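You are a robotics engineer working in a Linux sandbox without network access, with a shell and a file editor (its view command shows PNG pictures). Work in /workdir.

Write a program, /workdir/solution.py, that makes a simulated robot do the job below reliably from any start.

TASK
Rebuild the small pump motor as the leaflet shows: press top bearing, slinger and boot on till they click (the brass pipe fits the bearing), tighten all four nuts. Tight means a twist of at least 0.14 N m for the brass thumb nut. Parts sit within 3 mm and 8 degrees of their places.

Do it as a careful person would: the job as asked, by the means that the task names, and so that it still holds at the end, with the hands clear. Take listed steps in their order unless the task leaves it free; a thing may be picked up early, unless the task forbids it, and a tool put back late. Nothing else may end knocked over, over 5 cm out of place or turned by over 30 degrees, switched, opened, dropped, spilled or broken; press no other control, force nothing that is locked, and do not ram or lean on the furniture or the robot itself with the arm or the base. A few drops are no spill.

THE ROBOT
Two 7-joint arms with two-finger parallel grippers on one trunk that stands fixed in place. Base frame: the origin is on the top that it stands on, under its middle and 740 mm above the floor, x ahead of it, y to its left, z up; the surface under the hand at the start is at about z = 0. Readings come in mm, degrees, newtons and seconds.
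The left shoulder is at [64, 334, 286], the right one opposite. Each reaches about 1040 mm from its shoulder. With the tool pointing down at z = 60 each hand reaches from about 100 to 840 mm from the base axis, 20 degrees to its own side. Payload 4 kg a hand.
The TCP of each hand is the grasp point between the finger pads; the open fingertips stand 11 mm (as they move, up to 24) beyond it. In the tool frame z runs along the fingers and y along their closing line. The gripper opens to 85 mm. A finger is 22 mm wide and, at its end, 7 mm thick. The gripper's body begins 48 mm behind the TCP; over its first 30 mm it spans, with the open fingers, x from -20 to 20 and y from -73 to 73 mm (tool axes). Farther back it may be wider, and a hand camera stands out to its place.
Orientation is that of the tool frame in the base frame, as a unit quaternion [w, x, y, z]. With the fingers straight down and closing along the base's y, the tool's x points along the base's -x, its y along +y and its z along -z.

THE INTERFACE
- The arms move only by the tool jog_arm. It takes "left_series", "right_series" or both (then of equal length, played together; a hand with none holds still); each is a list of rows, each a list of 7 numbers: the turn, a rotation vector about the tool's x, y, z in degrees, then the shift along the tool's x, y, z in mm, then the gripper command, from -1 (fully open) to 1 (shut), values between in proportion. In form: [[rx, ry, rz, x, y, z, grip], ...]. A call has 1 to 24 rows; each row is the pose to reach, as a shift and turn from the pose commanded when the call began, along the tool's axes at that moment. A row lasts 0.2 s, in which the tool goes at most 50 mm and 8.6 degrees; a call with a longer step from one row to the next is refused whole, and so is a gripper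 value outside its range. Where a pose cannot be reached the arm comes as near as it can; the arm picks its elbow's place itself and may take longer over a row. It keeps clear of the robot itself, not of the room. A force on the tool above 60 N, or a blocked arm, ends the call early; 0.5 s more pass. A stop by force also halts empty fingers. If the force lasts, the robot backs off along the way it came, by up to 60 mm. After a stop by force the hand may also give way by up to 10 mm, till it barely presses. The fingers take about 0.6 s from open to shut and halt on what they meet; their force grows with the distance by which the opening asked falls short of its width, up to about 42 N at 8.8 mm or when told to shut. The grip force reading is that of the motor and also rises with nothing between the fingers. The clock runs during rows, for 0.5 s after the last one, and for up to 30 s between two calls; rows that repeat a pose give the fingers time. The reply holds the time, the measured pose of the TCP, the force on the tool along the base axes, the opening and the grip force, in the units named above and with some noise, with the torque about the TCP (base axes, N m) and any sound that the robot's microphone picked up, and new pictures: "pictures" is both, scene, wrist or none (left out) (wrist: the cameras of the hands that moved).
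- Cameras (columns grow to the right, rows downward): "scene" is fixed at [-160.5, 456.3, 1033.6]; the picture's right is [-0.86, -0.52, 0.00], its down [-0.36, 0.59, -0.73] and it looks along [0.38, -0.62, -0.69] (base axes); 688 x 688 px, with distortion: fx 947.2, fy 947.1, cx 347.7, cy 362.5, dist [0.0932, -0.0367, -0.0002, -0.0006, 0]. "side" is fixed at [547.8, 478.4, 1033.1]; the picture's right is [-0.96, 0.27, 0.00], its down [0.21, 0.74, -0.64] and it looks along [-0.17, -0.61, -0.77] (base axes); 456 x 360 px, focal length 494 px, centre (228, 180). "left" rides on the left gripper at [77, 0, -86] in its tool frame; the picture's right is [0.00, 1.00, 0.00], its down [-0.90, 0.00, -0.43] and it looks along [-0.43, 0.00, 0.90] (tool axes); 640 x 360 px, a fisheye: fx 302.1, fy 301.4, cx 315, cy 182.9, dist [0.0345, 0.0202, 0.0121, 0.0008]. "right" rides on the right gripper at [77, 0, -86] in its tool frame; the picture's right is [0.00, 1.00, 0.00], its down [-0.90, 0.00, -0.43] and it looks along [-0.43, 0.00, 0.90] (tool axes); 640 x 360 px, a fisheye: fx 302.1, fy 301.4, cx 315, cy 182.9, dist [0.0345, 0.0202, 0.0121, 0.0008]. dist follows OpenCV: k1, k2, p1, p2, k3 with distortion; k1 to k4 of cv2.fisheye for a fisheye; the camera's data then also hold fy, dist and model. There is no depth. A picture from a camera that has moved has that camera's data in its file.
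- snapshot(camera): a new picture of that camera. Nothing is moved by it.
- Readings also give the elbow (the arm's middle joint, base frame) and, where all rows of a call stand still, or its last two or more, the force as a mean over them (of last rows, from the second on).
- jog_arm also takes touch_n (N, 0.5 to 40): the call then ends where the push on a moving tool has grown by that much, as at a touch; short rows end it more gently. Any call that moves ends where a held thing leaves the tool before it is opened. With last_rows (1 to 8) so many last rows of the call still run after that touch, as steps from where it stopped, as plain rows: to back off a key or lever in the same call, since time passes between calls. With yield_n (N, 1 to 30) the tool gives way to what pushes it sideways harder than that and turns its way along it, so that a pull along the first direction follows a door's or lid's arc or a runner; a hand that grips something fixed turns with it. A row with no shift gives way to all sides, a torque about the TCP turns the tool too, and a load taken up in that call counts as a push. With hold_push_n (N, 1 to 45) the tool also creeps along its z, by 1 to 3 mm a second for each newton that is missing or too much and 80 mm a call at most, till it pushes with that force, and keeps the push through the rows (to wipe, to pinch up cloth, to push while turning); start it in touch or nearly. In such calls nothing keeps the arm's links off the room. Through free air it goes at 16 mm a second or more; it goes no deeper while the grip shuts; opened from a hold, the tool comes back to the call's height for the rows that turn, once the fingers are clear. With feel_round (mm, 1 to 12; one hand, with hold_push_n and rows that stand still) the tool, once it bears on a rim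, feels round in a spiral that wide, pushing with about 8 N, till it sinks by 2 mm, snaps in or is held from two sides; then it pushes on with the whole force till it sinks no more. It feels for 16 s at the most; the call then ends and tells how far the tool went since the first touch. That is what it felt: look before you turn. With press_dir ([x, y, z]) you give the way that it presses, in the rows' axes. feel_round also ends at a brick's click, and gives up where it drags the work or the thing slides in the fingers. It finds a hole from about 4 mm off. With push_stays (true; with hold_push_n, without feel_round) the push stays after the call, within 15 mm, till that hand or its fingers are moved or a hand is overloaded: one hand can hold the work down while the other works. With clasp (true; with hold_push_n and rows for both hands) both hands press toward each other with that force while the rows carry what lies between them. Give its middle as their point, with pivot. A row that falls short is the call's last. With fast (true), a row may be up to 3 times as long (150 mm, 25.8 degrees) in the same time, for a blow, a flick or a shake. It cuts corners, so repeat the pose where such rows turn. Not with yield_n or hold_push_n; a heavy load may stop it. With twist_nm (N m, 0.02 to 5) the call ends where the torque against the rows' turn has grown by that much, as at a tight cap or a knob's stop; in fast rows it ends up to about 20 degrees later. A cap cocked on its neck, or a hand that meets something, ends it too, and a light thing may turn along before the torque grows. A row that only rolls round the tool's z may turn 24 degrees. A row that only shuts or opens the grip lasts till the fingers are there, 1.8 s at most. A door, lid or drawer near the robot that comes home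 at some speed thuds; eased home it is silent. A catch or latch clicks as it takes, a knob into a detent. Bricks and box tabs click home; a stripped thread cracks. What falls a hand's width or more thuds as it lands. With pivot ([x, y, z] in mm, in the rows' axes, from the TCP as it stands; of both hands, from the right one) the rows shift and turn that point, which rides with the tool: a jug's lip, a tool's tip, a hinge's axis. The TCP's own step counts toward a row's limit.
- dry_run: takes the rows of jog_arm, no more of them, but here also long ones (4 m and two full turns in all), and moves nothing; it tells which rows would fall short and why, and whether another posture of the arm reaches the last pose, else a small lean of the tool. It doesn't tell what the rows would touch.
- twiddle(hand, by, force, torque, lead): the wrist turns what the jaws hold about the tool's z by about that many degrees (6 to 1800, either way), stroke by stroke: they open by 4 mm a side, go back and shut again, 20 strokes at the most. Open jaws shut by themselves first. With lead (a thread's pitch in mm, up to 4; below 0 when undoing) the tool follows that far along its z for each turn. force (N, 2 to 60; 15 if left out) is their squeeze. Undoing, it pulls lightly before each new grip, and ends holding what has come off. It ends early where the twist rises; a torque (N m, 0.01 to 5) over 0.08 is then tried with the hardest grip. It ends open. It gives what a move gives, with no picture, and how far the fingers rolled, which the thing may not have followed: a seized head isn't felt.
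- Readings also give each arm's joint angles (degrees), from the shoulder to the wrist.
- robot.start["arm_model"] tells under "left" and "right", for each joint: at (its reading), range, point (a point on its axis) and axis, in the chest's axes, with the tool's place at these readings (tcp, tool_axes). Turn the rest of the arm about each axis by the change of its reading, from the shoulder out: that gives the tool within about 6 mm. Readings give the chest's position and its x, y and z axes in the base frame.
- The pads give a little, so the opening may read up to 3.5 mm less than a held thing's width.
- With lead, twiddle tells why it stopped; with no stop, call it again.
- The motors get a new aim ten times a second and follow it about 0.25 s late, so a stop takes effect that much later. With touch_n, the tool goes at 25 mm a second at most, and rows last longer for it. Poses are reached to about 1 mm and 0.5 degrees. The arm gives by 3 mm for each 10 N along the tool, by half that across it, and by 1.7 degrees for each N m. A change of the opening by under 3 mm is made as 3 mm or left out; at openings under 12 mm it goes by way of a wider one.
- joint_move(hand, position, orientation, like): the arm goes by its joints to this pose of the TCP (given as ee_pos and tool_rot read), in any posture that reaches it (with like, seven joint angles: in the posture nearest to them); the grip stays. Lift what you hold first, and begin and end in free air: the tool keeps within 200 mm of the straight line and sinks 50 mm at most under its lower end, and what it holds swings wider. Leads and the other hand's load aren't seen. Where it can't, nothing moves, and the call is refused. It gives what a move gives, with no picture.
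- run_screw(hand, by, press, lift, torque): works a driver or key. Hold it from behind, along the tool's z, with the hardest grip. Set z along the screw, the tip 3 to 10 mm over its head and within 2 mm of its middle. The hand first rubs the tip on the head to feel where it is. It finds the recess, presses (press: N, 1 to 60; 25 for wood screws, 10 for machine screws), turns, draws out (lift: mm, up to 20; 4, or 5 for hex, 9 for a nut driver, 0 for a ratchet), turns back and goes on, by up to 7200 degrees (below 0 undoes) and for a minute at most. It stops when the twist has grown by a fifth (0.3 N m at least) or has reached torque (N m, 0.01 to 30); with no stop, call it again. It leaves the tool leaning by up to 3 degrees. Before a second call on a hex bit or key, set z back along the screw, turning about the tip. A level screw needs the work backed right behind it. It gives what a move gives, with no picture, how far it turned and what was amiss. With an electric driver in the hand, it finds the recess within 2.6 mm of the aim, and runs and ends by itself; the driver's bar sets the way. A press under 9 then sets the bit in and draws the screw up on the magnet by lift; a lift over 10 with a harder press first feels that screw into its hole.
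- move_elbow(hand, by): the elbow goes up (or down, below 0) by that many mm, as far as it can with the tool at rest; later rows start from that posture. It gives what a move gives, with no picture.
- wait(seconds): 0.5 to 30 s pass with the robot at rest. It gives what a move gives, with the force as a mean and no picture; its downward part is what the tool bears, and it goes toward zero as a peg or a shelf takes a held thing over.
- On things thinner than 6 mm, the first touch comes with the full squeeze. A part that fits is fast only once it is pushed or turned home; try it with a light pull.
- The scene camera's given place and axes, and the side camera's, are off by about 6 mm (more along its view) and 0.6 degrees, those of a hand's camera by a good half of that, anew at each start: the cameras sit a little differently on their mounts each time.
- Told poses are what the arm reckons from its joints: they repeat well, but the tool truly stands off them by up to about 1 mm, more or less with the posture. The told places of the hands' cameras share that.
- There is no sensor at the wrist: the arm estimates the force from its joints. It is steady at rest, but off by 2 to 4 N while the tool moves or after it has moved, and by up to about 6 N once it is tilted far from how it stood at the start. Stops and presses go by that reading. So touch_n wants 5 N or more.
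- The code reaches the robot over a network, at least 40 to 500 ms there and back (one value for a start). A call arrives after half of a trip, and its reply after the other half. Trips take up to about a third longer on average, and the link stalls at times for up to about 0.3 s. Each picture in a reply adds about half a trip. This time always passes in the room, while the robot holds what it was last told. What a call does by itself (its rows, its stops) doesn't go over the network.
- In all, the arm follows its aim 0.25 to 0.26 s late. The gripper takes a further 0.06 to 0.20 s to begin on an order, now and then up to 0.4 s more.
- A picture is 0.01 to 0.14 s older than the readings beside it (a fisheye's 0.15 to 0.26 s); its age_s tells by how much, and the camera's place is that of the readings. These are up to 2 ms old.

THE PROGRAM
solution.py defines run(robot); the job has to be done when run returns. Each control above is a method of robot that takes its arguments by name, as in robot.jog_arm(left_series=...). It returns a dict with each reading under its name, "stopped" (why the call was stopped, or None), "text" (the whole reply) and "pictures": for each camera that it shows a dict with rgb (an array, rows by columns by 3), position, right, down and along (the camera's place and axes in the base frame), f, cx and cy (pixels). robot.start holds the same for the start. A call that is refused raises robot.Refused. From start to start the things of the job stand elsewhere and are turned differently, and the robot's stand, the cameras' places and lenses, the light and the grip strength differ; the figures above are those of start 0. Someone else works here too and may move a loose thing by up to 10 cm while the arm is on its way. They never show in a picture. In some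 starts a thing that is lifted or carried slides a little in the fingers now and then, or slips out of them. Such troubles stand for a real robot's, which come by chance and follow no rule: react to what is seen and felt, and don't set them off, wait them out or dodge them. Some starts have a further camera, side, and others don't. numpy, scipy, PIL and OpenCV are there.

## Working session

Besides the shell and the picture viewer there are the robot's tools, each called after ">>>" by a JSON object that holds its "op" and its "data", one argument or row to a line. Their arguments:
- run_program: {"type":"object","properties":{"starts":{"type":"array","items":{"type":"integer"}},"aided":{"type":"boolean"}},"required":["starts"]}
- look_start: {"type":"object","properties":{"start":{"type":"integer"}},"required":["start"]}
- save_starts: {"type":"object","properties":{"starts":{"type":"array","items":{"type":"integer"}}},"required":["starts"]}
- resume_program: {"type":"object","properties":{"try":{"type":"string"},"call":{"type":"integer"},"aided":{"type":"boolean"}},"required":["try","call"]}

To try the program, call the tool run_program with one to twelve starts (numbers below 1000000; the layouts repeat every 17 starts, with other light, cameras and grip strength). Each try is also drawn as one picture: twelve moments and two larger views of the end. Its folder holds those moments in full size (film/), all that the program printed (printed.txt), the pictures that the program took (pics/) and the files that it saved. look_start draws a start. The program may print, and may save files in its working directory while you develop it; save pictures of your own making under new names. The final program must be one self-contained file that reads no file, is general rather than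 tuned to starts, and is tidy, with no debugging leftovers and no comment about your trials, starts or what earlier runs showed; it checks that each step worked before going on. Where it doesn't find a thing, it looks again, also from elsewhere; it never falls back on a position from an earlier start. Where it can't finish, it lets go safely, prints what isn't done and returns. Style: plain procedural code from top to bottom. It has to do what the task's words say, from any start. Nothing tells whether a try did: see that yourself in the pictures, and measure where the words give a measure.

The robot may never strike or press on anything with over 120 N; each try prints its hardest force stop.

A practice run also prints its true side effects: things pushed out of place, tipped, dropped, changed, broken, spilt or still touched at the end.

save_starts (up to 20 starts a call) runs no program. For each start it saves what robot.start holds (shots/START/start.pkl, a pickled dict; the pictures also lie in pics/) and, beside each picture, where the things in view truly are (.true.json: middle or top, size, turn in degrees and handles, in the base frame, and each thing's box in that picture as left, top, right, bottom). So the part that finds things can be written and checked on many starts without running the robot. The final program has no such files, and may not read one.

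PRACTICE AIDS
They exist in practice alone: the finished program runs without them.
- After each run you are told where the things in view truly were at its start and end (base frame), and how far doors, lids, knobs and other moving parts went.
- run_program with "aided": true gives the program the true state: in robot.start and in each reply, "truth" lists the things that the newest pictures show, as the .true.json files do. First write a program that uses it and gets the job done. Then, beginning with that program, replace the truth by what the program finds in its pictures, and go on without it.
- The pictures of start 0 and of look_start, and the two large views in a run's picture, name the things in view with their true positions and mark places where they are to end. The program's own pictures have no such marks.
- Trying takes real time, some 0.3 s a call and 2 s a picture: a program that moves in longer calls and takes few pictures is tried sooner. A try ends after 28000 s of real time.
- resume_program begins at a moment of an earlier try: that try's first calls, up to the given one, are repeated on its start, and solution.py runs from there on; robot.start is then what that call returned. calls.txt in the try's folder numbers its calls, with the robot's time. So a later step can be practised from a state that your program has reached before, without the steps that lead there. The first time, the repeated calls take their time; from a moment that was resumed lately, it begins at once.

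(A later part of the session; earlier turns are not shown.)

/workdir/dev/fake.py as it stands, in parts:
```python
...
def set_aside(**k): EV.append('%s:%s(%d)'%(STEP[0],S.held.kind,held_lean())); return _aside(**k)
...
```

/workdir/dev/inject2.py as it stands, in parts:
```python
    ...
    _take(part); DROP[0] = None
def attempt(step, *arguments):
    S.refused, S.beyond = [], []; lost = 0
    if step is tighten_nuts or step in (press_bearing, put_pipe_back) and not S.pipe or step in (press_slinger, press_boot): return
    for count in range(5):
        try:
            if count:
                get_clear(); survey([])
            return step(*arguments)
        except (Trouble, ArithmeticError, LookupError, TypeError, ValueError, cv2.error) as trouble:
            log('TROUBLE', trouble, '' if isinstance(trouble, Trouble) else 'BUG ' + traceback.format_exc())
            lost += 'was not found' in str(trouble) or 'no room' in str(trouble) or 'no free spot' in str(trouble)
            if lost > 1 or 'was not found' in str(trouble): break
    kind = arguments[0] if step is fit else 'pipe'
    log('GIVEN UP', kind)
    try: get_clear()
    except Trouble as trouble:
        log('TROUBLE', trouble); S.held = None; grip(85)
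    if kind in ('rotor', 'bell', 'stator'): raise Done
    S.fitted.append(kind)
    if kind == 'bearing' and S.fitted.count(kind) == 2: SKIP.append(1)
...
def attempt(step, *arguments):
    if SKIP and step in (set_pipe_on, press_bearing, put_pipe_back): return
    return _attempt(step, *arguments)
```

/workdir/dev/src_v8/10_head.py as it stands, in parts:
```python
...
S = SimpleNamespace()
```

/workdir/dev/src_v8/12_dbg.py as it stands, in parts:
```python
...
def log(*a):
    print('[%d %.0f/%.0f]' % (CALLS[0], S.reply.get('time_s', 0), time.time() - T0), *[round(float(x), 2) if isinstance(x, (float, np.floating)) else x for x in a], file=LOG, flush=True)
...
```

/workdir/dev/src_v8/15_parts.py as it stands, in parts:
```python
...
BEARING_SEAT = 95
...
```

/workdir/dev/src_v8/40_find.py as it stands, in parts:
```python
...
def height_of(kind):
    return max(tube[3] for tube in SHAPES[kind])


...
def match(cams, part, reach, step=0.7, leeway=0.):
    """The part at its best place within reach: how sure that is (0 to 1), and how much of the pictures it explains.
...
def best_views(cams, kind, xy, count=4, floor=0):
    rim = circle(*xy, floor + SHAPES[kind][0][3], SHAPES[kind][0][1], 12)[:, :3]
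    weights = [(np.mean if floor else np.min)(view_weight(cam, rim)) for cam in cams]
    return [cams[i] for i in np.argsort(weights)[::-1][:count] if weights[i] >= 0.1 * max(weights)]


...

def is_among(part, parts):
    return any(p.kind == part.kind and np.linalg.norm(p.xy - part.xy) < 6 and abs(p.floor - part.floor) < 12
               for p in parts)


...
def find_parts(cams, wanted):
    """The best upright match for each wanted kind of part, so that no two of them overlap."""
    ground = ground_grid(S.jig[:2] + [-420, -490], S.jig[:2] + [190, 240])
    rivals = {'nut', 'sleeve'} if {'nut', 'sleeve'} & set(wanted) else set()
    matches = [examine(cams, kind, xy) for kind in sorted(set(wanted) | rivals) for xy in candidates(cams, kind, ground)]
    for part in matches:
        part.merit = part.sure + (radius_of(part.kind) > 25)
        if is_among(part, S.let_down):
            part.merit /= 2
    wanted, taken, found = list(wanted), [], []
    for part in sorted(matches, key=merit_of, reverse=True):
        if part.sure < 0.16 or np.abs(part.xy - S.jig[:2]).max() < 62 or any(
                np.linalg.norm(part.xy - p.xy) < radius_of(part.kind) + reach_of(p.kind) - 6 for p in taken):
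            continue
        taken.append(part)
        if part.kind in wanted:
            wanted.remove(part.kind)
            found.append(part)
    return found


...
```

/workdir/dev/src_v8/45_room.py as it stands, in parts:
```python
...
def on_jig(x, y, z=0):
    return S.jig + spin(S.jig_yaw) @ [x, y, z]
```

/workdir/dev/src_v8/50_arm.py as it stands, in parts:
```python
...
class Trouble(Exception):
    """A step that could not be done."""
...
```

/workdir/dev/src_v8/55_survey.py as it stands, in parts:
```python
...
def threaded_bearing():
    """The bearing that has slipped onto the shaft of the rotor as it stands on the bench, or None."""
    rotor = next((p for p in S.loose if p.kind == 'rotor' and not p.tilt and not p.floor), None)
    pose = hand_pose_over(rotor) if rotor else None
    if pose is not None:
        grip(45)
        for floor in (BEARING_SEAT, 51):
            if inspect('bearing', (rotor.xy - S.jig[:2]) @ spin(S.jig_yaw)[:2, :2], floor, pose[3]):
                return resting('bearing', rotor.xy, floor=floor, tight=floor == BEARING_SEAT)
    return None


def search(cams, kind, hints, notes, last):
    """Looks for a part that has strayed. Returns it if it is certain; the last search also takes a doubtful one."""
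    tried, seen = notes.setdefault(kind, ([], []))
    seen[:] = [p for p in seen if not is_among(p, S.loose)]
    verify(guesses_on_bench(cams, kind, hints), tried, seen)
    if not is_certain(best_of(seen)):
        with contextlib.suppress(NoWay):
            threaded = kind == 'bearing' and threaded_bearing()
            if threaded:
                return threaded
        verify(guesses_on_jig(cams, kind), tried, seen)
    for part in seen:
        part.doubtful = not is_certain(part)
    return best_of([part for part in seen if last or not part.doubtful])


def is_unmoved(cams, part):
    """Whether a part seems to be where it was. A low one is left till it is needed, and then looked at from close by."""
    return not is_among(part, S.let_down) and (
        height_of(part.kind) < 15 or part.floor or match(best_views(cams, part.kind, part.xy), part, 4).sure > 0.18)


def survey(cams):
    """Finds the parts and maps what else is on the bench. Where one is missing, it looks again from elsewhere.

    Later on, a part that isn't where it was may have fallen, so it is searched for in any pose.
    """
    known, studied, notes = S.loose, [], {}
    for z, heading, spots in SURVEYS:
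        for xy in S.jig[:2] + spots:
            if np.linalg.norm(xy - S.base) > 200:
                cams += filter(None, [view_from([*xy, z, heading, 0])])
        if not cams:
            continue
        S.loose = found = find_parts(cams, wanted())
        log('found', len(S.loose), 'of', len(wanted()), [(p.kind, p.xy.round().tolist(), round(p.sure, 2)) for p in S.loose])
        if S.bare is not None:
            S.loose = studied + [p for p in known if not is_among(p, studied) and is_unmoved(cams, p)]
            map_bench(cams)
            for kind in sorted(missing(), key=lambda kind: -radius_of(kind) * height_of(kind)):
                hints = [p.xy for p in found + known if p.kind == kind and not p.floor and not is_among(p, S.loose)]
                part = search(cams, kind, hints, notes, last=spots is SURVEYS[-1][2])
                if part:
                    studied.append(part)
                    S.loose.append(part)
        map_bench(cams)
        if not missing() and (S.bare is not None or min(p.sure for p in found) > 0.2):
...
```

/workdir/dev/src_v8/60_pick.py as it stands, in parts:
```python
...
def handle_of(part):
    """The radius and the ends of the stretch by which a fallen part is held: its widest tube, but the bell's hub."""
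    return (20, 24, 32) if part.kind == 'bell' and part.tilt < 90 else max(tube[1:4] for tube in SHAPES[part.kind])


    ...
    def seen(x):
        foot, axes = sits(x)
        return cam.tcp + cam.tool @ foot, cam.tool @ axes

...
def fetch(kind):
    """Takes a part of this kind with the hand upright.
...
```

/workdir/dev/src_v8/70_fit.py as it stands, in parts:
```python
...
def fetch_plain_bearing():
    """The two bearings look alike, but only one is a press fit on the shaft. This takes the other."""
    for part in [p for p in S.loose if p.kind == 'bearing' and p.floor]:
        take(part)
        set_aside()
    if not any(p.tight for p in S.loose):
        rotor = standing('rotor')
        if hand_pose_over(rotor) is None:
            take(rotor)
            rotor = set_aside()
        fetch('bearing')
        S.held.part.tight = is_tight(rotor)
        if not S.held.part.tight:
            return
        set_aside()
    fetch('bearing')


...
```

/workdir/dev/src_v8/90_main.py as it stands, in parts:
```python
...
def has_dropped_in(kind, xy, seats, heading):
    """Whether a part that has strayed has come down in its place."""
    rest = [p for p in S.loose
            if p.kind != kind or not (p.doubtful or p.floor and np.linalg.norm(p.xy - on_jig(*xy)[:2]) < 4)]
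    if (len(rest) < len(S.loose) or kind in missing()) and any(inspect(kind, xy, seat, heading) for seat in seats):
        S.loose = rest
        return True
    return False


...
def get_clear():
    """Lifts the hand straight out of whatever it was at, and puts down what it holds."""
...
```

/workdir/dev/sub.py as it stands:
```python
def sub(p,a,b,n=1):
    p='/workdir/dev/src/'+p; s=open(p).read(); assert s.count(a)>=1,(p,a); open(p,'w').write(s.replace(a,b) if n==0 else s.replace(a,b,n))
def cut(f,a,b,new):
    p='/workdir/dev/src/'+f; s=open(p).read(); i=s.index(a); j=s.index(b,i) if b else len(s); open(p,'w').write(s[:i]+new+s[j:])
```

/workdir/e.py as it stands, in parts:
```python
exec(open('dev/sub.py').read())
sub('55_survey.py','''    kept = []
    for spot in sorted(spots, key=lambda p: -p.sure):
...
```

View /workdir/v/a.png

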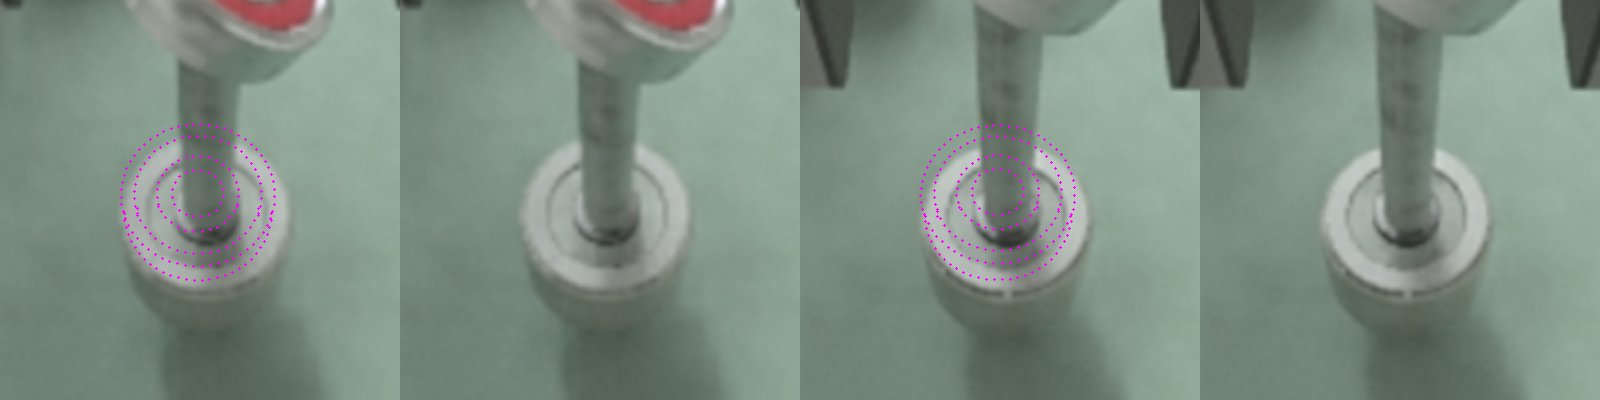

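```bash
cd /workdir; export OMP_NUM_THREADS=1; cat > /tmp/p.py <<'E'
import sys; sys.path.insert(0,'dev')
from sub import *
sub('40_find',"""        if part.sure < 0.16 or np.abs(part.xy - S.jig[:2]).max() < 62 or any(""",
"""        if part.sure < (0.06 if part.edges > 0.5 else 0.16) or np.abs(part.xy - S.jig[:2]).max() < 62 or any(""")
sub('40_find','''    """The best upright match for each wanted kind of part, so that no two of them overlap."""''',
'''    """The best upright match for each wanted kind of part, so that no two overlap. Under glare, a clear outline will do."""''')
sub('55_survey',"for floor in (BEARING_SEAT, 51):","for floor in (BEARING_SEAT, 53):")
sub('55_survey',"""    seen[:] = [p for p in seen if not is_among(p, S.loose)]
""","""    seen[:] = [p for p in seen if not is_among(p, S.loose, any_kind=True)]
""")
sub('40_find',"""def is_among(part, parts):
    return any(p.kind == part.kind and np.linalg.norm(p.xy - part.xy) < 6 and abs(p.floor - part.floor) < 12
               for p in parts)""","""def is_among(part, parts, any_kind=False):
    return any((any_kind or p.kind == part.kind) and np.linalg.norm(p.xy - part.xy) < 6 and abs(p.floor - part.floor) < 12
               for p in parts)""")
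cut('55_survey','def is_unmoved','def survey','''def is_unmoved(cams, part, newcomers):
    """Whether a part seems to be where it was. A low one is left till it is needed, unless its like has turned up elsewhere."""
    if is_among(part, S.let_down):
        return False
    if part.floor or height_of(part.kind) < 15 and not any(p.kind == part.kind for p in newcomers):
        return True
    return match(best_views(cams, part.kind, part.xy), part, 4).sure > 0.18


''')
sub('55_survey',"""            S.loose = studied + [p for p in known if not is_among(p, studied) and is_unmoved(cams, p)]
""","""            newcomers = [p for p in found if p.sure > 0.25 and not is_among(p, known, any_kind=True)]
            S.loose = studied + [p for p in known if not is_among(p, studied) and is_unmoved(cams, p, newcomers)]
""")
sub('90_main',"p.floor and np.linalg.norm(p.xy - on_jig(*xy)[:2]) < 4)]","p.floor and np.linalg.norm(p.xy - on_jig(*xy)[:2]) < 25)]")
sub('60_pick','''    """The radius and the ends of the stretch by which a fallen part is held: its widest tube, but the bell's hub."""
    return (20, 24, 32) if''','''    """The radius and the ends of the stretch by which a fallen part is held: its widest tube, or the hub or shaft on top."""
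    if part.kind == 'rotor' and part.floor and part.tilt < 70:
        return 4.8, 100, 126
    return (20, 24, 32) if''')
cut('90_main','def attempt','def run','''def attempt(step, *arguments):
    """Does a step. After a trouble it gets clear, looks the bench over anew and tries again, till it gets no further."""
    S.refused, S.beyond, troubles = [], [], Counter()
    while True:
        try:
            if troubles:
                get_clear()
                survey([])
            return step(*arguments)
        except (Trouble, ArithmeticError, LookupError, TypeError, ValueError, cv2.error) as trouble:
            print('Trouble: %s.' % trouble)
            log('TROUBLE', trouble, '' if isinstance(trouble, Trouble) else 'BUG ' + traceback.format_exc())
            troubles[str(trouble)] += 1
            if troubles[str(trouble)] > 3 or sum(troubles.values()) > 7:
                raise Trouble(trouble) from None


''')
E
cat dev/sub.py; python3 /tmp/p.py; cat dev/src/50_arm.py
```

```text
def sub(p,a,b,n=1):
    p='/workdir/dev/src/'+p; s=open(p).read(); assert s.count(a)>=1,(p,a); open(p,'w').write(s.replace(a,b) if n==0 else s.replace(a,b,n))
def cut(f,a,b,new):
    p='/workdir/dev/src/'+f; s=open(p).read(); i=s.index(a); j=s.index(b,i) if b else len(s); open(p,'w').write(s[:i]+new+s[j:])

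# ---------------------------------------------------------------- moving the arm

class Trouble(Exception):
    """A step that could not be done."""


class Refusal(Trouble):
    """A move that the robot would not make."""


class NoWay(Trouble):
    """A pose to which no clear route leads."""


def call(control, **arguments):
    """Calls the robot, and keeps track of the pose that the hand is told to hold."""
    try:
        reply = getattr(S.robot, control)(**arguments)
    except S.robot.Refused as refusal:
        S.aim, S.aim_axes = tool()
        raise Refusal('the robot refused a move (%s)' % refusal)
    S.reply = {**{k: v for k, v in S.reply.items() if k.startswith(('left_', 'right_'))}, **reply}
    tcp, axes = tool()
    S.aim = np.where(np.abs(tcp - S.aim) > 1.5, tcp, S.aim)
    if np.linalg.norm(turn_between(axes, S.aim_axes)) > 1.5:
        S.aim_axes = axes
    note(control, arguments)  #DBG
    if S.held and opening() < S.held.least:
        kind, S.held = S.held.kind, None
        raise Trouble('the %s slipped out of the fingers' % kind)
    return S.reply


def tool(hand='right'):
    w, x, y, z = S.reply[hand + '_tool_rot']
    return np.array(S.reply[hand + '_ee_pos'], float), Rotation.from_quat([x, y, z, w]).as_matrix()


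def here():
    heading = bearing_of([-S.aim_axes[1, 1], S.aim_axes[0, 1]])
    return np.array([*S.aim, heading, -math.degrees(math.asin(S.aim_axes[:2, 2] @ unit(heading)))])


def raised(pose, by):
    return pose + [0, 0, by, 0, 0]


def backed(pose, by):
    return pose - np.r_[tool_axes(*pose[3:])[:, 2] * by, 0, 0]


def opening():
    return S.reply['right_width']


def arm_points(q):
    """The tool's place and axes, and each joint's place and axis, at these joint angles."""
    turn, shift, points, axes = np.eye(3), np.zeros(3), [], []
    for angle, rest, point, axis in zip(q, S.arm.at, S.arm.points, S.arm.axes):
        points.append(turn @ point + shift)
        axes.append(turn @ axis)
        step = turn_about(axis, angle - rest)
        turn, shift = turn @ step, turn @ (point - step @ point) + shift
    return turn @ S.arm.tcp + shift, turn @ S.arm.tool, np.array(points), np.array(axes)


def solve_joints(pose, swing):
    """Joint angles that reach the pose with the upper arm twisted by about that much, or None."""
    goal = tool_axes(*pose[3:])
    side = bearing_of((pose[:3] - 310 * goal[:, 2])[:2] - S.base)
    q = np.array([side - swing, 15, swing, 100, 0, 60, wrap(pose[3] - side)])
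    for i in range(30):
        tcp, axes, points, joints = arm_points(q)
        error = np.r_[(pose[:3] - tcp) / 300, Rotation.from_matrix(goal @ axes.T).as_rotvec()]
        if np.abs(error).max() < 1e-3 and i > 8:
            return q
        slope = np.vstack([np.cross(joints, tcp - points).T / 300, joints.T])
        inverse = slope.T @ np.linalg.inv(slope @ slope.T + 1e-3 * np.eye(6))
        upright = np.radians(q - swing) * [0, 0, -0.4 * (i < 8), 0, 0, 0, 0]
        step = inverse @ (error - slope @ upright) + upright
        q = np.clip(q + np.degrees(step) * min(1, 0.4 / np.abs(step).max()), *S.arm.range.T)
    return None


def arm_gap(points):
    """How much room the arm's links have to spare, from the wall, the robot's mast and its other shoulder."""
    links = np.vstack([np.linspace(points[a], points[b], 16) for a, b in ((1, 3), (3, 5), (5, 6))])[:, :2]
    return min(points[[3, 5], 1].min() - S.wall - 62, np.hypot(*links.T).min() - 106,
               np.hypot(*(links - S.base * [1, -1]).T).min() - 140)


def posture(pose):
    """Joint angles that reach the pose with the elbow up and the links clear, or None."""
    for swing in (0, 35, -35, 70, -70):
        q = solve_joints(pose, swing)
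        if q is None and not swing:
            break
        if q is not None and arm_gap(arm_points(q)[2]) > 0:
            return q
    return None


def reachable(*poses, spare=0):
    """Whether the arm reaches all these poses, with so many degrees to spare in each joint.

    Those are ruled out that need the wrist where it has just failed to go.
    """
    if any(np.linalg.norm((backed(pose, 300) - backed(other, 300))[:3]) < 35 for pose in poses for other in S.beyond):
        return False
    return all(q is not None and np.abs(q[:, None] - S.arm.range).min() >= spare for q in map(posture, poses))


def jog(pose, step=40, hold=0, width=None, pictures='none', **options):
    """Moves straight to the pose and stays there for some rows. Returns why it was stopped, or None."""
    if width is not None:
        S.width = width
    turn, shift = turn_between(S.aim_axes, tool_axes(*pose[3:])), (pose[:3] - S.aim) @ S.aim_axes
    turn *= np.linalg.norm(turn) > 0.5
    count = min(max(1, math.ceil(np.linalg.norm(shift) / step), math.ceil(np.linalg.norm(turn) / 8)), 24 - hold)
    rows = [[*(np.r_[turn, shift] * min(1, (i + 1) / count)).tolist(), float(np.clip(1 - S.width / 42.5, -1, 1))]
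            for i in range(count + hold)]
    S.aim, S.aim_axes = pose[:3], S.aim_axes @ Rotation.from_rotvec(turn, degrees=True).as_matrix()
    reply = call('jog_arm', right_series=rows, pictures=pictures, **options)
    if 'out of reach' in reply['text'] and np.linalg.norm(tool()[0] - pose[:3]) > 2:
        S.beyond.append(pose)
        raise Trouble('the arm fell short')
    return reply['stopped']


def move(pose, **options):
    """Moves straight to a pose in free air."""
    if jog(pose, **options):
        raise Trouble('the hand met something')


def look(pose, **options):
    """Goes to a pose close by and takes a picture there."""
    stopped = jog(pose, hold=2, pictures='wrist', **options)
    picture = call('snapshot', camera='right')['pictures'] if stopped else S.reply['pictures']
    keep(picture['right'])  #DBG
    return hand_view(picture['right'], *tool(), opening())


def joint_move(pose, q):
    S.aim, S.aim_axes = pose[:3], tool_axes(*pose[3:])
    x, y, z, w = Rotation.from_matrix(S.aim_axes).as_quat().tolist()
    if call('joint_move', hand='right', position=pose[:3].tolist(), orientation=[w, x, y, z], like=q.tolist())['stopped']:
        raise Trouble('the arm met something')


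def grip(width):
    jog(here(), width=width)


def load_points(tcp, axes):
    """Points on the rims of the held part."""
    if not S.held:
        return np.array([tcp])
    return (rim_points(S.held.kind) @ S.held.axes.T + S.held.foot) @ axes.T + tcp


def way_is_clear(room, a, b, least):
    """Whether the arm has this much room while its joints go from angles a to b; a tight way may be tighter at its ends."""
    (first, one, joints, _), (last, other, _, _) = arm_points(a), arm_points(b)
    leans_round = min(one[2, 2], other[2, 2]) > -0.96 and abs(b - a)[6] > 170
    if leans_round or any(np.abs(np.r_[a, b] - way).max() < 30 for way in S.refused):
        return False
    spare = min(0, arm_gap(joints)) - 4
    count = 2 + int(np.abs(b - a).max() / 2)
    for t in sorted(np.linspace(0, 1, count + 1), key=lambda t: t * count % 5):
        tcp, axes, points, _ = arm_points(a + (b - a) * t)
        low = tcp - [0, 0, 12 * min(1, 8 * t, 8 - 8 * t)]
        need = least if least > 6 else min(least, np.linalg.norm(tcp - [first, last], axis=1).min() / 4 - 1.5)
        if (np.linalg.norm(tcp - first - (last - first) * t) > 170 or arm_gap(points) < spare
                or min(hand_gap(room, low, axes, opening()), gap(room, load_points(low, axes))) < need):
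            return False
    return True


def find_route(room, goal, least):
    """The shortest clear route: straight up, by the joints through any stops, and straight down to the goal.

    The stops are picked from poses scattered along the way and from those by which the hand has come.
    """
    start, now = here(), np.array(S.reply['right_joint angles'])
    hang = start[2] - min(load_points(*tool())[:, 2].min(), start[2] - 25)
    ups, downs = ([raised(pose, by) for by in sorted({max(0, z + hang - pose[2]) for z in (0, 60, 100, 140, 180, 220)})]
                  for pose in (start, goal))
    sides, vias = [bearing_of(pose[:2] - S.base) for pose in (start, goal)], []
    rolls = [wrap(pose[3] - side) for pose, side in zip((start, goal), sides)]
    for t, swing, reach, z in np.random.default_rng(least).random((40, 4)):
        side = np.interp(t, (0, 1), sides) + 50 * (swing - 0.5)
        vias.append(np.array([*(S.base + (250 + 250 * reach) * unit(side)), 110 + 150 * z + hang,
                              side + np.interp(t, (0, 1), rolls), 0]))
    poses = ups + downs + vias + S.trail[-8:]
    angles = functools.lru_cache(None)(lambda i: posture(poses[i]) if i else now)
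    ends = range(len(ups), len(ups) + len(downs))
    queue, done = [((poses[i][2] - start[2]) / 5 + 10 * (i > 0), [i]) for i in range(len(ups))], set()
    while queue:
        cost, route = heapq.heappop(queue)
        i = route[-1]
        if i == -1:
            route[-1] = len(ups)
            return [(poses[k], angles(k)) for k in route]
        if i in done or angles(i) is None or len(route) > 1 and not way_is_clear(room, angles(route[-2]), angles(i), least):
            continue
        done.add(i)
        if i in ends:
            heapq.heappush(queue, (cost, route + [-1]))
        for k in range(len(ups), len(poses)):
            extra = (poses[k][2] - goal[2]) / 5 + 10 * (k > ends[0]) if k in ends else 150 + k
            heapq.heappush(queue, (cost + extra + 1, route + [k]))
    return None


def travel(goal, width=None):
    """Goes to a pose in free air, clear of everything on the bench; if it can, also of where parts may have gone.

    The empty fingers are set to the width before the hand comes down.
    """
    routes = (find_route(free_room(margin=margin), goal, least) for margin, least in ((100, 15), (0, 15), (0, 6), (0, 2)))
    route = next(filter(None, routes), None)
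    log('travel', goal, route and [pose[:3].round().tolist() for pose, _ in route[:-1]])
    if not route:
        raise NoWay('no way leads to where the hand has to go')
    if route[0][0][2] > here()[2] + 1:
        move(route[0][0])
    for pose, q in route[1:-1]:
        try:
            joint_move(pose, q)
            S.trail.append(pose)
        except Refusal:
            S.refused.append(np.r_[S.reply['right_joint angles'], q])
            log('REFUSED', pose, q, np.array(S.reply['right_joint angles']))
            if len(S.refused) % 5 == 0:
                S.beyond.append(goal)
                raise NoWay('the robot finds no way to where the hand has to go')
            return travel(goal, width)
    if width is not None:
        S.width = width
        if here()[2] > goal[2] + 3 and opening() > width + 15:
            grip(width)
    if here()[2] > goal[2] + 3:
        move(goal)


def read_arm(start):
    model, chest = start['arm_model']['right'], np.array(start['chest position'])
    axes = np.array(model['axis'], float)
    S.arm = SimpleNamespace(
        at=model['at'], range=np.array(model['range']) + np.outer([2.5] * 6 + [6], [1, -1]),
        points=np.array(model['point']) + chest,
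        axes=axes / np.linalg.norm(axes, axis=1, keepdims=True), tcp=np.array(model['tcp']) + chest,
        tool=np.array(model['tool_axes'], float).T)
    S.base = S.arm.points[0, :2]Traceback (most recent call last):
  File "/tmp/p.py", line 3, in <module>
    sub('40_find',"""        if part.sure < 0.16 or np.abs(part.xy - S.jig[:2]).max() < 62 or any(""",
    ~~~^^^^^^^^^^^^^^^^^^^^^^^^^^^^^^^^^^^^^^^^^^^^^^^^^^^^^^^^^^^^^^^^^^^^^^^^^^^^^^^^^^^^^^^^^^^^^^^
    """        if part.sure < (0.06 if part.edges > 0.5 else 0.16) or np.abs(part.xy - S.jig[:2]).max() < 62 or any(""")
    ^^^^^^^^^^^^^^^^^^^^^^^^^^^^^^^^^^^^^^^^^^^^^^^^^^^^^^^^^^^^^^^^^^^^^^^^^^^^^^^^^^^^^^^^^^^^^^^^^^^^^^^^^^^^^^^^^^^^
  File "/workdir/dev/sub.py", line 2, in sub
    p='/workdir/dev/src/'+p; s=open(p).read(); assert s.count(a)>=1,(p,a); open(p,'w').write(s.replace(a,b) if n==0 else s.replace(a,b,n))
                               ~~~~^^^
FileNotFoundError: [Errno 2] No such file or directory: '/workdir/dev/src/40_find'
```

```bash
cd /workdir; export OMP_NUM_THREADS=1; sed -i -E "s/(sub|cut)\('([0-9]+_[a-z]+)'/\1('\2.py'/" /tmp/p.py; cat >> /tmp/p.py <<'E'
sub('70_fit.py',"""        set_aside()
    fetch('bearing')
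""","""        set_aside()
    if all(p.tight for p in S.loose if p.kind == 'bearing'):
        raise Trouble('the plain bearing was not found')
    fetch('bearing')
""")
E
python3 /tmp/p.py && python3 dev/build.py && (python3 dev/fake.py 3 > /tmp/a.txt 2>&1 & python3 dev/fake.py 14 > /tmp/b.txt 2>&1; wait; tail -3 /tmp/a.txt /tmp/b.txt); cp -r dev/src dev/src_v9
```

```text
2195 lines
tail: option used in invalid context -- 3
```

```bash
cd /workdir; tail -n 3 /tmp/a.txt | cut -c1-250; tail -n 3 /tmp/b.txt | cut -c1-250; tail -n 12 solution.py; grep -c inject solution.py
```

```text
3 OK t 1035 calls 530 jm 65 pics 111 cpu 26 noroute 8 via 0 2:bearing(0) 2:bearing(14) 3:stator(20) 19:nut(-10) 23:capacitor(5) 24:boot(20) [(3, [203.0, -321.0, 69.0], [24.0, 24.0, 3.0, 145.0, 15.0, 29.0, 12.0], np.float64(0.3), np.float64(0.0)), (3,
14 OK t 1209 calls 622 jm 80 pics 128 cpu 36 noroute 4 via 4 2:rotor(10) 2:bearing(-5) 6:sleeve(20) 7:bearing(20) 12:spacer(14) 16:nut(14) 17:nut(10) 18:nut(25) 19:nut(29) 21:slinger(14) 23:capacitor(25) 24:boot(-40) []
    except Trouble as trouble:
        print('The hand could not be drawn clear: %s.' % trouble)
    if not steps:
        print('The motor is rebuilt.')

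STATE=None
LAST=99

_run = run
def run(robot):
    try: _run(robot)
    except Done: pass
0
```

>>> {"op": "run_program", "data": {
  "starts": [210,214,216,218]
}}

```text
start 210: the program ran to its end; ended at 1967 s after 692 calls; force stops 0; side effects: none; picture: runs/035_start210/film.png
truly, at the start (base frame, mm): wave spring middle [118.0, -192.0, 4.0], turned -155.0 degrees; small ball bearing middle [269.0, -269.0, 5.0], turned -161.0 degrees; small stator middle [181.0, -560.0, 40.0], turned 96.0 degrees; small rotor middle [461.0, -619.0, 69.0], turned 7.0 degrees; cooling fan middle [247.0, -659.0, 14.0], turned 71.0 degrees; brass shaft sleeve middle [314.0, -446.0, 6.0], turned -125.0 degrees; small end bell middle [350.0, -637.0, 16.0], turned -90.0 degrees; stud spacer middle [145.0, -342.0, 5.0], turned 161.0 degrees; stud spacer middle [322.0, -140.0, 5.0], turned 82.0 degrees; stud spacer middle [290.0, -74.0, 5.0], turned -115.0 degrees; stud spacer middle [228.0, -330.0, 5.0], turned -168.0 degrees; small capacitor middle [298.0, -218.0, 32.0], turned 78.0 degrees; small ball bearing middle [184.0, -219.0, 5.0], turned 46.0 degrees; brass thumb nut middle [536.0, -673.0, 7.0], turned 26.0 degrees; brass thumb nut middle [122.0, -447.0, 7.0], turned 15.0 degrees; brass thumb nut middle [480.0, -493.0, 7.0], turned 148.0 degrees
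truly, at the end (base frame, mm): wave spring middle [380.0, -232.0, 18.0], turned -150.0 degrees; small ball bearing middle [380.0, -232.0, 26.0], turned 174.0 degrees; small stator middle [380.0, -231.0, 62.0], turned -91.0 degrees; small rotor middle [380.0, -232.0, 91.0], turned 5.0 degrees; cooling fan middle [380.0, -232.0, 90.0], turned 179.0 degrees; brass shaft sleeve middle [380.0, -231.0, 110.0], turned -47.0 degrees; small end bell middle [381.0, -231.0, 114.0], turned 180.0 degrees; stud spacer middle [345.0, -197.0, 115.0], turned -160.0 degrees; stud spacer middle [415.0, -196.0, 115.0], turned -118.0 degrees; stud spacer middle [345.0, -267.0, 115.0], turned -179.0 degrees; stud spacer middle [416.0, -267.0, 115.0], turned -103.0 degrees; small capacitor middle [380.0, -151.0, 44.0], turned 153.0 degrees; small ball bearing middle [380.0, -232.0, 120.0], turned -6.0 degrees; brass thumb nut middle [345.0, -197.0, 126.0], turned 65.0 degrees; brass thumb nut middle [345.0, -267.0, 126.0], turned 29.0 degrees; brass thumb nut middle [415.0, -267.0, 126.0], turned 135.0 degrees
Trouble: the spring is no longer where it was.
The motor is rebuilt.

start 214: the program ran to its end; ended at 3992 s after 1122 calls; force stops 0; side effects: cm bearing low on the floor; picture: runs/035_start214/film.png
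truly, at the start (base frame, mm): wave spring middle [426.0, -385.0, 4.0], turned -93.0 degrees; small ball bearing middle [483.0, -302.0, 5.0], turned 173.0 degrees; small stator middle [133.0, -527.0, 40.0], turned -57.0 degrees; small rotor middle [484.0, -560.0, 69.0], turned -20.0 degrees; cooling fan middle [148.0, -654.0, 14.0], turned -158.0 degrees; brass shaft sleeve middle [149.0, -266.0, 6.0], turned 155.0 degrees; small end bell middle [385.0, -647.0, 16.0], turned 54.0 degrees; stud spacer middle [381.0, -350.0, 5.0], turned 145.0 degrees; stud spacer middle [228.0, -46.0, 5.0], turned -67.0 degrees; stud spacer middle [302.0, -446.0, 5.0], turned -57.0 degrees; stud spacer middle [136.0, -315.0, 5.0], turned -165.0 degrees; small capacitor middle [166.0, -396.0, 32.0], turned -78.0 degrees; small ball bearing middle [480.0, -225.0, 5.0], turned -11.0 degrees; brass thumb nut middle [262.0, -241.0, 7.0], turned -97.0 degrees; brass thumb nut middle [284.0, -298.0, 7.0], turned 41.0 degrees; brass thumb nut middle [291.0, -525.0, 7.0], turned 68.0 degrees
truly, at the end (base frame, mm): wave spring middle [379.0, -232.0, 18.0], turned 136.0 degrees; small ball bearing middle [182.0, -607.0, -735.0], turned 164.0 degrees; small stator middle [133.0, -527.0, 40.0], turned -57.0 degrees; small rotor middle [484.0, -560.0, 69.0], turned -20.0 degrees; cooling fan middle [148.0, -654.0, 14.0], turned -158.0 degrees; brass shaft sleeve middle [149.0, -266.0, 6.0], turned 155.0 degrees; small end bell middle [385.0, -647.0, 16.0], turned 54.0 degrees; stud spacer middle [381.0, -350.0, 5.0], turned 145.0 degrees; stud spacer middle [228.0, -46.0, 5.0], turned -67.0 degrees; stud spacer middle [302.0, -446.0, 5.0], turned -57.0 degrees; stud spacer middle [136.0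, -315.0, 5.0], turned -165.0 degrees; small capacitor middle [166.0, -396.0, 32.0], turned -78.0 degrees; small ball bearing middle [456.0, -391.0, 5.0], turned -18.0 degrees; brass thumb nut middle [262.0, -241.0, 7.0], turned -97.0 degrees; brass thumb nut middle [284.0, -298.0, 7.0], turned 41.0 degrees; brass thumb nut middle [291.0, -525.0, 7.0], turned 68.0 degrees
Trouble: the spring is no longer where it was.
Trouble: the bearing slipped out of the fingers.
Trouble: the hand has no room to take the bearing.
Trouble: the fingers missed the bearing.
Trouble: the plain bearing was not found.
Trouble: the bearing is no longer where it was.
Trouble: the bearing is no longer where it was.
Trouble: the plain bearing was not found.
Trouble: the plain bearing was not found.
Stopped: the plain bearing was not found. Not done: fit the bottom bearing; fit the stator; fit the rotor; fit the fan; fit the sleeve; fit the top bearing; set the pipe on the top bearing; press the top bearing on; put the pipe back; fit the end bell; fit spacer 1; fit spacer 2; fit spacer 3; fit spacer 4; run on nut 1; run on nut 2; run on nut 3; run on nut 4; tighten the nuts; fit the slinger; press the slinger on; fit the capacitor; fit the boot; press the boot on.

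start 216: the program ran to its end; ended at 3479 s after 1201 calls; force stops 0; side effects: none; picture: runs/035_start216/film.png
truly, at the start (base frame, mm): wave spring middle [180.0, -467.0, 4.0], turned -93.0 degrees; small ball bearing middle [344.0, -449.0, 5.0], turned 8.0 degrees; small stator middle [348.0, -350.0, 40.0], turned -32.0 degrees; small rotor middle [203.0, -241.0, 69.0], turned -60.0 degrees; cooling fan middle [166.0, -608.0, 14.0], turned 128.0 degrees; brass shaft sleeve middle [148.0, -534.0, 6.0], turned -40.0 degrees; small end bell middle [398.0, -655.0, 16.0], turned -74.0 degrees; stud spacer middle [197.0, -133.0, 5.0], turned 22.0 degrees; stud spacer middle [100.0, -172.0, 5.0], turned -111.0 degrees; stud spacer middle [169.0, -297.0, 5.0], turned -57.0 degrees; stud spacer middle [494.0, -640.0, 5.0], turned 98.0 degrees; small capacitor middle [267.0, -174.0, 32.0], turned -97.0 degrees; small ball bearing middle [117.0, -99.0, 5.0], turned 5.0 degrees; brass thumb nut middle [403.0, -105.0, 7.0], turned 88.0 degrees; brass thumb nut middle [432.0, -404.0, 7.0], turned 88.0 degrees; brass thumb nut middle [475.0, -416.0, 7.0], turned -124.0 degrees
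truly, at the end (base frame, mm): wave spring middle [380.0, -231.0, 18.0], turned -172.0 degrees; small ball bearing middle [380.0, -232.0, 26.0], turned -114.0 degrees; small stator middle [381.0, -232.0, 62.0], turned -91.0 degrees; small rotor middle [380.0, -232.0, 91.0], turned -59.0 degrees; cooling fan middle [380.0, -232.0, 90.0], turned 130.0 degrees; brass shaft sleeve middle [381.0, -232.0, 110.0], turned -41.0 degrees; small end bell middle [381.0, -232.0, 114.0], turned -90.0 degrees; stud spacer middle [415.0, -197.0, 115.0], turned 15.0 degrees; stud spacer middle [345.0, -267.0, 115.0], turned 169.0 degrees; stud spacer middle [415.0, -267.0, 115.0], turned 13.0 degrees; stud spacer middle [345.0, -197.0, 115.0], turned 89.0 degrees; small capacitor middle [380.0, -152.0, 44.0], turned -30.0 degrees; small ball bearing middle [380.0, -232.0, 120.0], turned -83.0 degrees; brass thumb nut middle [415.0, -197.0, 126.0], turned -58.0 degrees; brass thumb nut middle [345.0, -267.0, 126.0], turned 39.0 degrees; brass thumb nut middle [345.0, -197.0, 126.0], turned -141.0 degrees
Trouble: the spring does not go down to its seat.
Trouble: the pipe slipped out of the fingers.
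Trouble: the spacer does not sit in its place.
Trouble: the spacer does not sit in its place.
Trouble: the nut slipped out of the fingers.
Trouble: there is no free spot for the nut.
The motor is rebuilt.

start 218: the program ran to its end; ended at 442 s after 141 calls; force stops 0; side effects: none; picture: runs/035_start218/film.png
truly, at the start (base frame, mm): wave spring middle [118.0, -645.0, 4.0], turned 24.0 degrees; small ball bearing middle [103.0, -724.0, 5.0], turned 18.0 degrees; small stator middle [420.0, -448.0, 40.0], turned -101.0 degrees; small rotor middle [27.0, -479.0, 69.0], turned -17.0 degrees; cooling fan middle [195.0, -561.0, 14.0], turned 64.0 degrees; brass shaft sleeve middle [193.0, -389.0, 6.0], turned 149.0 degrees; small end bell middle [307.0, -702.0, 16.0], turned -84.0 degrees; stud spacer middle [449.0, -626.0, 5.0], turned 174.0 degrees; stud spacer middle [439.0, -570.0, 5.0], turned -70.0 degrees; stud spacer middle [322.0, -137.0, 5.0], turned 52.0 degrees; stud spacer middle [202.0, -214.0, 5.0], turned 143.0 degrees; small capacitor middle [181.0, -303.0, 32.0], turned -168.0 degrees; small ball bearing middle [27.0, -565.0, 5.0], turned 61.0 degrees; brass thumb nut middle [263.0, -390.0, 7.0], turned 162.0 degrees; brass thumb nut middle [152.0, -394.0, 7.0], turned 119.0 degrees; brass thumb nut middle [25.0, -416.0, 7.0], turned 100.0 degrees
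truly, at the end (base frame, mm): wave spring middle [390.0, -399.0, 4.0], turned -145.0 degrees; small ball bearing middle [103.0, -724.0, 5.0], turned 18.0 degrees; small stator middle [420.0, -448.0, 40.0], turned -101.0 degrees; small rotor middle [27.0, -479.0, 69.0], turned -17.0 degrees; cooling fan middle [195.0, -561.0, 14.0], turned 64.0 degrees; brass shaft sleeve middle [193.0, -389.0, 6.0], turned 149.0 degrees; small end bell middle [307.0, -702.0, 16.0], turned -84.0 degrees; stud spacer middle [449.0, -626.0, 5.0], turned 174.0 degrees; stud spacer middle [439.0, -570.0, 5.0], turned -70.0 degrees; stud spacer middle [322.0, -137.0, 5.0], turned 52.0 degrees; stud spacer middle [202.0, -214.0, 5.0], turned 143.0 degrees; small capacitor middle [181.0, -303.0, 32.0], turned -168.0 degrees; small ball bearing middle [27.0, -565.0, 5.0], turned 61.0 degrees; brass thumb nut middle [263.0, -390.0, 7.0], turned 162.0 degrees; brass thumb nut middle [152.0, -394.0, 7.0], turned 119.0 degrees; brass thumb nut middle [25.0, -416.0, 7.0], turned 100.0 degrees
Trouble: the spring is no longer where it was.
Trouble: the spring slipped out of the fingers.
Trouble: the spring is no longer where it was.
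Trouble: the spring is no longer where it was.
Trouble: the spring is no longer where it was.
Stopped: the spring is no longer where it was. Not done: fit the wave spring; fit the bottom bearing; fit the stator; fit the rotor; fit the fan; fit the sleeve; fit the top bearing; set the pipe on the top bearing; press the top bearing on; put the pipe back; fit the end bell; fit spacer 1; fit spacer 2; fit spacer 3; fit spacer 4; run on nut 1; run on nut 2; run on nut 3; run on nut 4; tighten the nuts; fit the slinger; press the slinger on; fit the capacitor; fit the boot; press the boot on.
```

```bash
cd /workdir; grep -v -E "jog_a|joint|picture|travel" runs/035_start218/log.txt | sed 's/np.float64//g' | cut -c1-260 | tail -n 50
```

```text
[0 0/0] rough jig 325.0 -288.0 1238.03
[9 34/53] calibration [  -2.2    1.8    0.2    0.1   -0.2   -0.1  330.6 -282.3   -0.    -0.1] 0.81
[19 55/100] found 20 of 20 [('stator', [421.0, -448.0], (0.38)), ('bell', [308.0, -702.0], (0.3)), ('fan', [196.0, -561.0], (0.3)), ('bearing', [103.0, -724.0], (0.6)), ('nut', [424.0, -274.0], (0.59)), ('spacer', [323.0, -137.0], (0.57)), ('nut', [153.0, -394
[19 55/104] === step 0 after call 19 clear the room round the jig
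[19 55/111] === step 1 after call 19 fit the wave spring
[19 55/112] take spring [ 117.9 -645.7   26.7    0.     0. ] 41.0
[23 80/138] pinpoint spring [-0.7  0. ] 0.03 0.02
[23 80/138] TROUBLE the spring is no longer where it was 
[36 111/193] found 20 of 20 [('stator', [421.0, -448.0], (0.39)), ('fan', [196.0, -561.0], (0.31)), ('bell', [308.0, -702.0], (0.31)), ('bearing', [103.0, -724.0], (0.59)), ('spacer', [323.0, -137.0], (0.51)), ('spacer', [439.0, -570.0], (0.51)), ('spacer', [4
[36 111/194] search [('spr', [88.0, -566.0], 0, 0, (0.36), (2.99))]
[45 153/246] study spring [  87.7 -566.3] 0 3 [([87.2, -566.3], 0, 0, 0, (0.54), (5.15))]
[45 153/250] take spring [  88.  -566.7   26.7  335.     5. ] 41.0
[49 175/272] pinpoint spring [-0.7  0. ] 0.55 0.59
[49 175/272]    fit [ 0.2 -0.1 -0. ] 0.76
[52 179/278] gauge spring 0.58 [-0.38, 0.1, -0.03, 0.0] 0.64
[53 181/281] set aside spring [ 332.2 -412.8   26.1  -18.5    5. ]
[55 187/288] TROUBLE the spring slipped out of the fingers 
[66 211/327] found 20 of 20 [('stator', [421.0, -448.0], (0.41)), ('fan', [196.0, -561.0], (0.32)), ('bell', [308.0, -702.0], (0.31)), ('bearing', [103.0, -724.0], (0.6)), ('spacer', [323.0, -137.0], (0.54)), ('spacer', [450.0, -627.0], (0.52)), ('spacer', [43
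[66 211/328] search [('spr', [391.0, -399.0], 0, 0, (0.18), (1.76))]
[77 256/374] study spring [ 390.6 -399. ] 0 3 [([390.6, -399.0], 0, 0, 0, (0.41), (3.96))]
[77 256/375] take spring [ 389.  -397.1   27.2  310.   -15. ] 41.0
[82 269/389] pinpoint spring [-0.7  0. ] 0.12 0.23
[82 269/389] TROUBLE the spring is no longer where it was 
[95 297/429] found 20 of 20 [('stator', [421.0, -448.0], (0.4)), ('fan', [196.0, -560.0], (0.33)), ('bell', [308.0, -702.0], (0.31)), ('bearing', [103.0, -724.0], (0.59)), ('spacer', [439.0, -570.0], (0.52)), ('spacer', [323.0, -137.0], (0.51)), ('spacer', [45
[95 297/430] search [('spr', [390.0, -399.0], 0, 0, (0.17), (1.7)), ('spr', [390.0, -399.0], 0, 0, (0.17), (1.7))]
[104 335/473] study spring [ 390.1 -398.5] 0 3 [([390.1, -398.9], 0, 0, 0, (0.46), (4.36))]
[104 335/475] take spring [ 388.5 -397.    27.2  310.   -15. ] 41.0
[109 349/492] pinpoint spring [0. 0.] 0.13 0.22
[109 349/492] TROUBLE the spring is no longer where it was 
[122 378/537] found 20 of 20 [('stator', [421.0, -448.0], (0.42)), ('fan', [196.0, -561.0], (0.33)), ('bell', [308.0, -702.0], (0.31)), ('bearing', [103.0, -724.0], (0.59)), ('spacer', [439.0, -570.0], (0.53)), ('spacer', [323.0, -137.0], (0.53)), ('spacer', [
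[122 378/537] search [('spr', [390.0, -399.0], 0, 0, (0.19), (1.87)), ('spr', [390.0, -399.0], 0, 0, (0.19), (1.86))]
[131 415/577] study spring [ 390.1 -398.9] 0 3 [([389.6, -399.4], 0, 0, 0, (0.46), (4.42))]
[131 415/579] take spring [ 388.  -397.5   27.2  310.   -15. ] 41.0
[136 429/596] pinpoint spring [0.7 0. ] 0.11 0.17
[136 429/596] TROUBLE the spring is no longer where it was 
```

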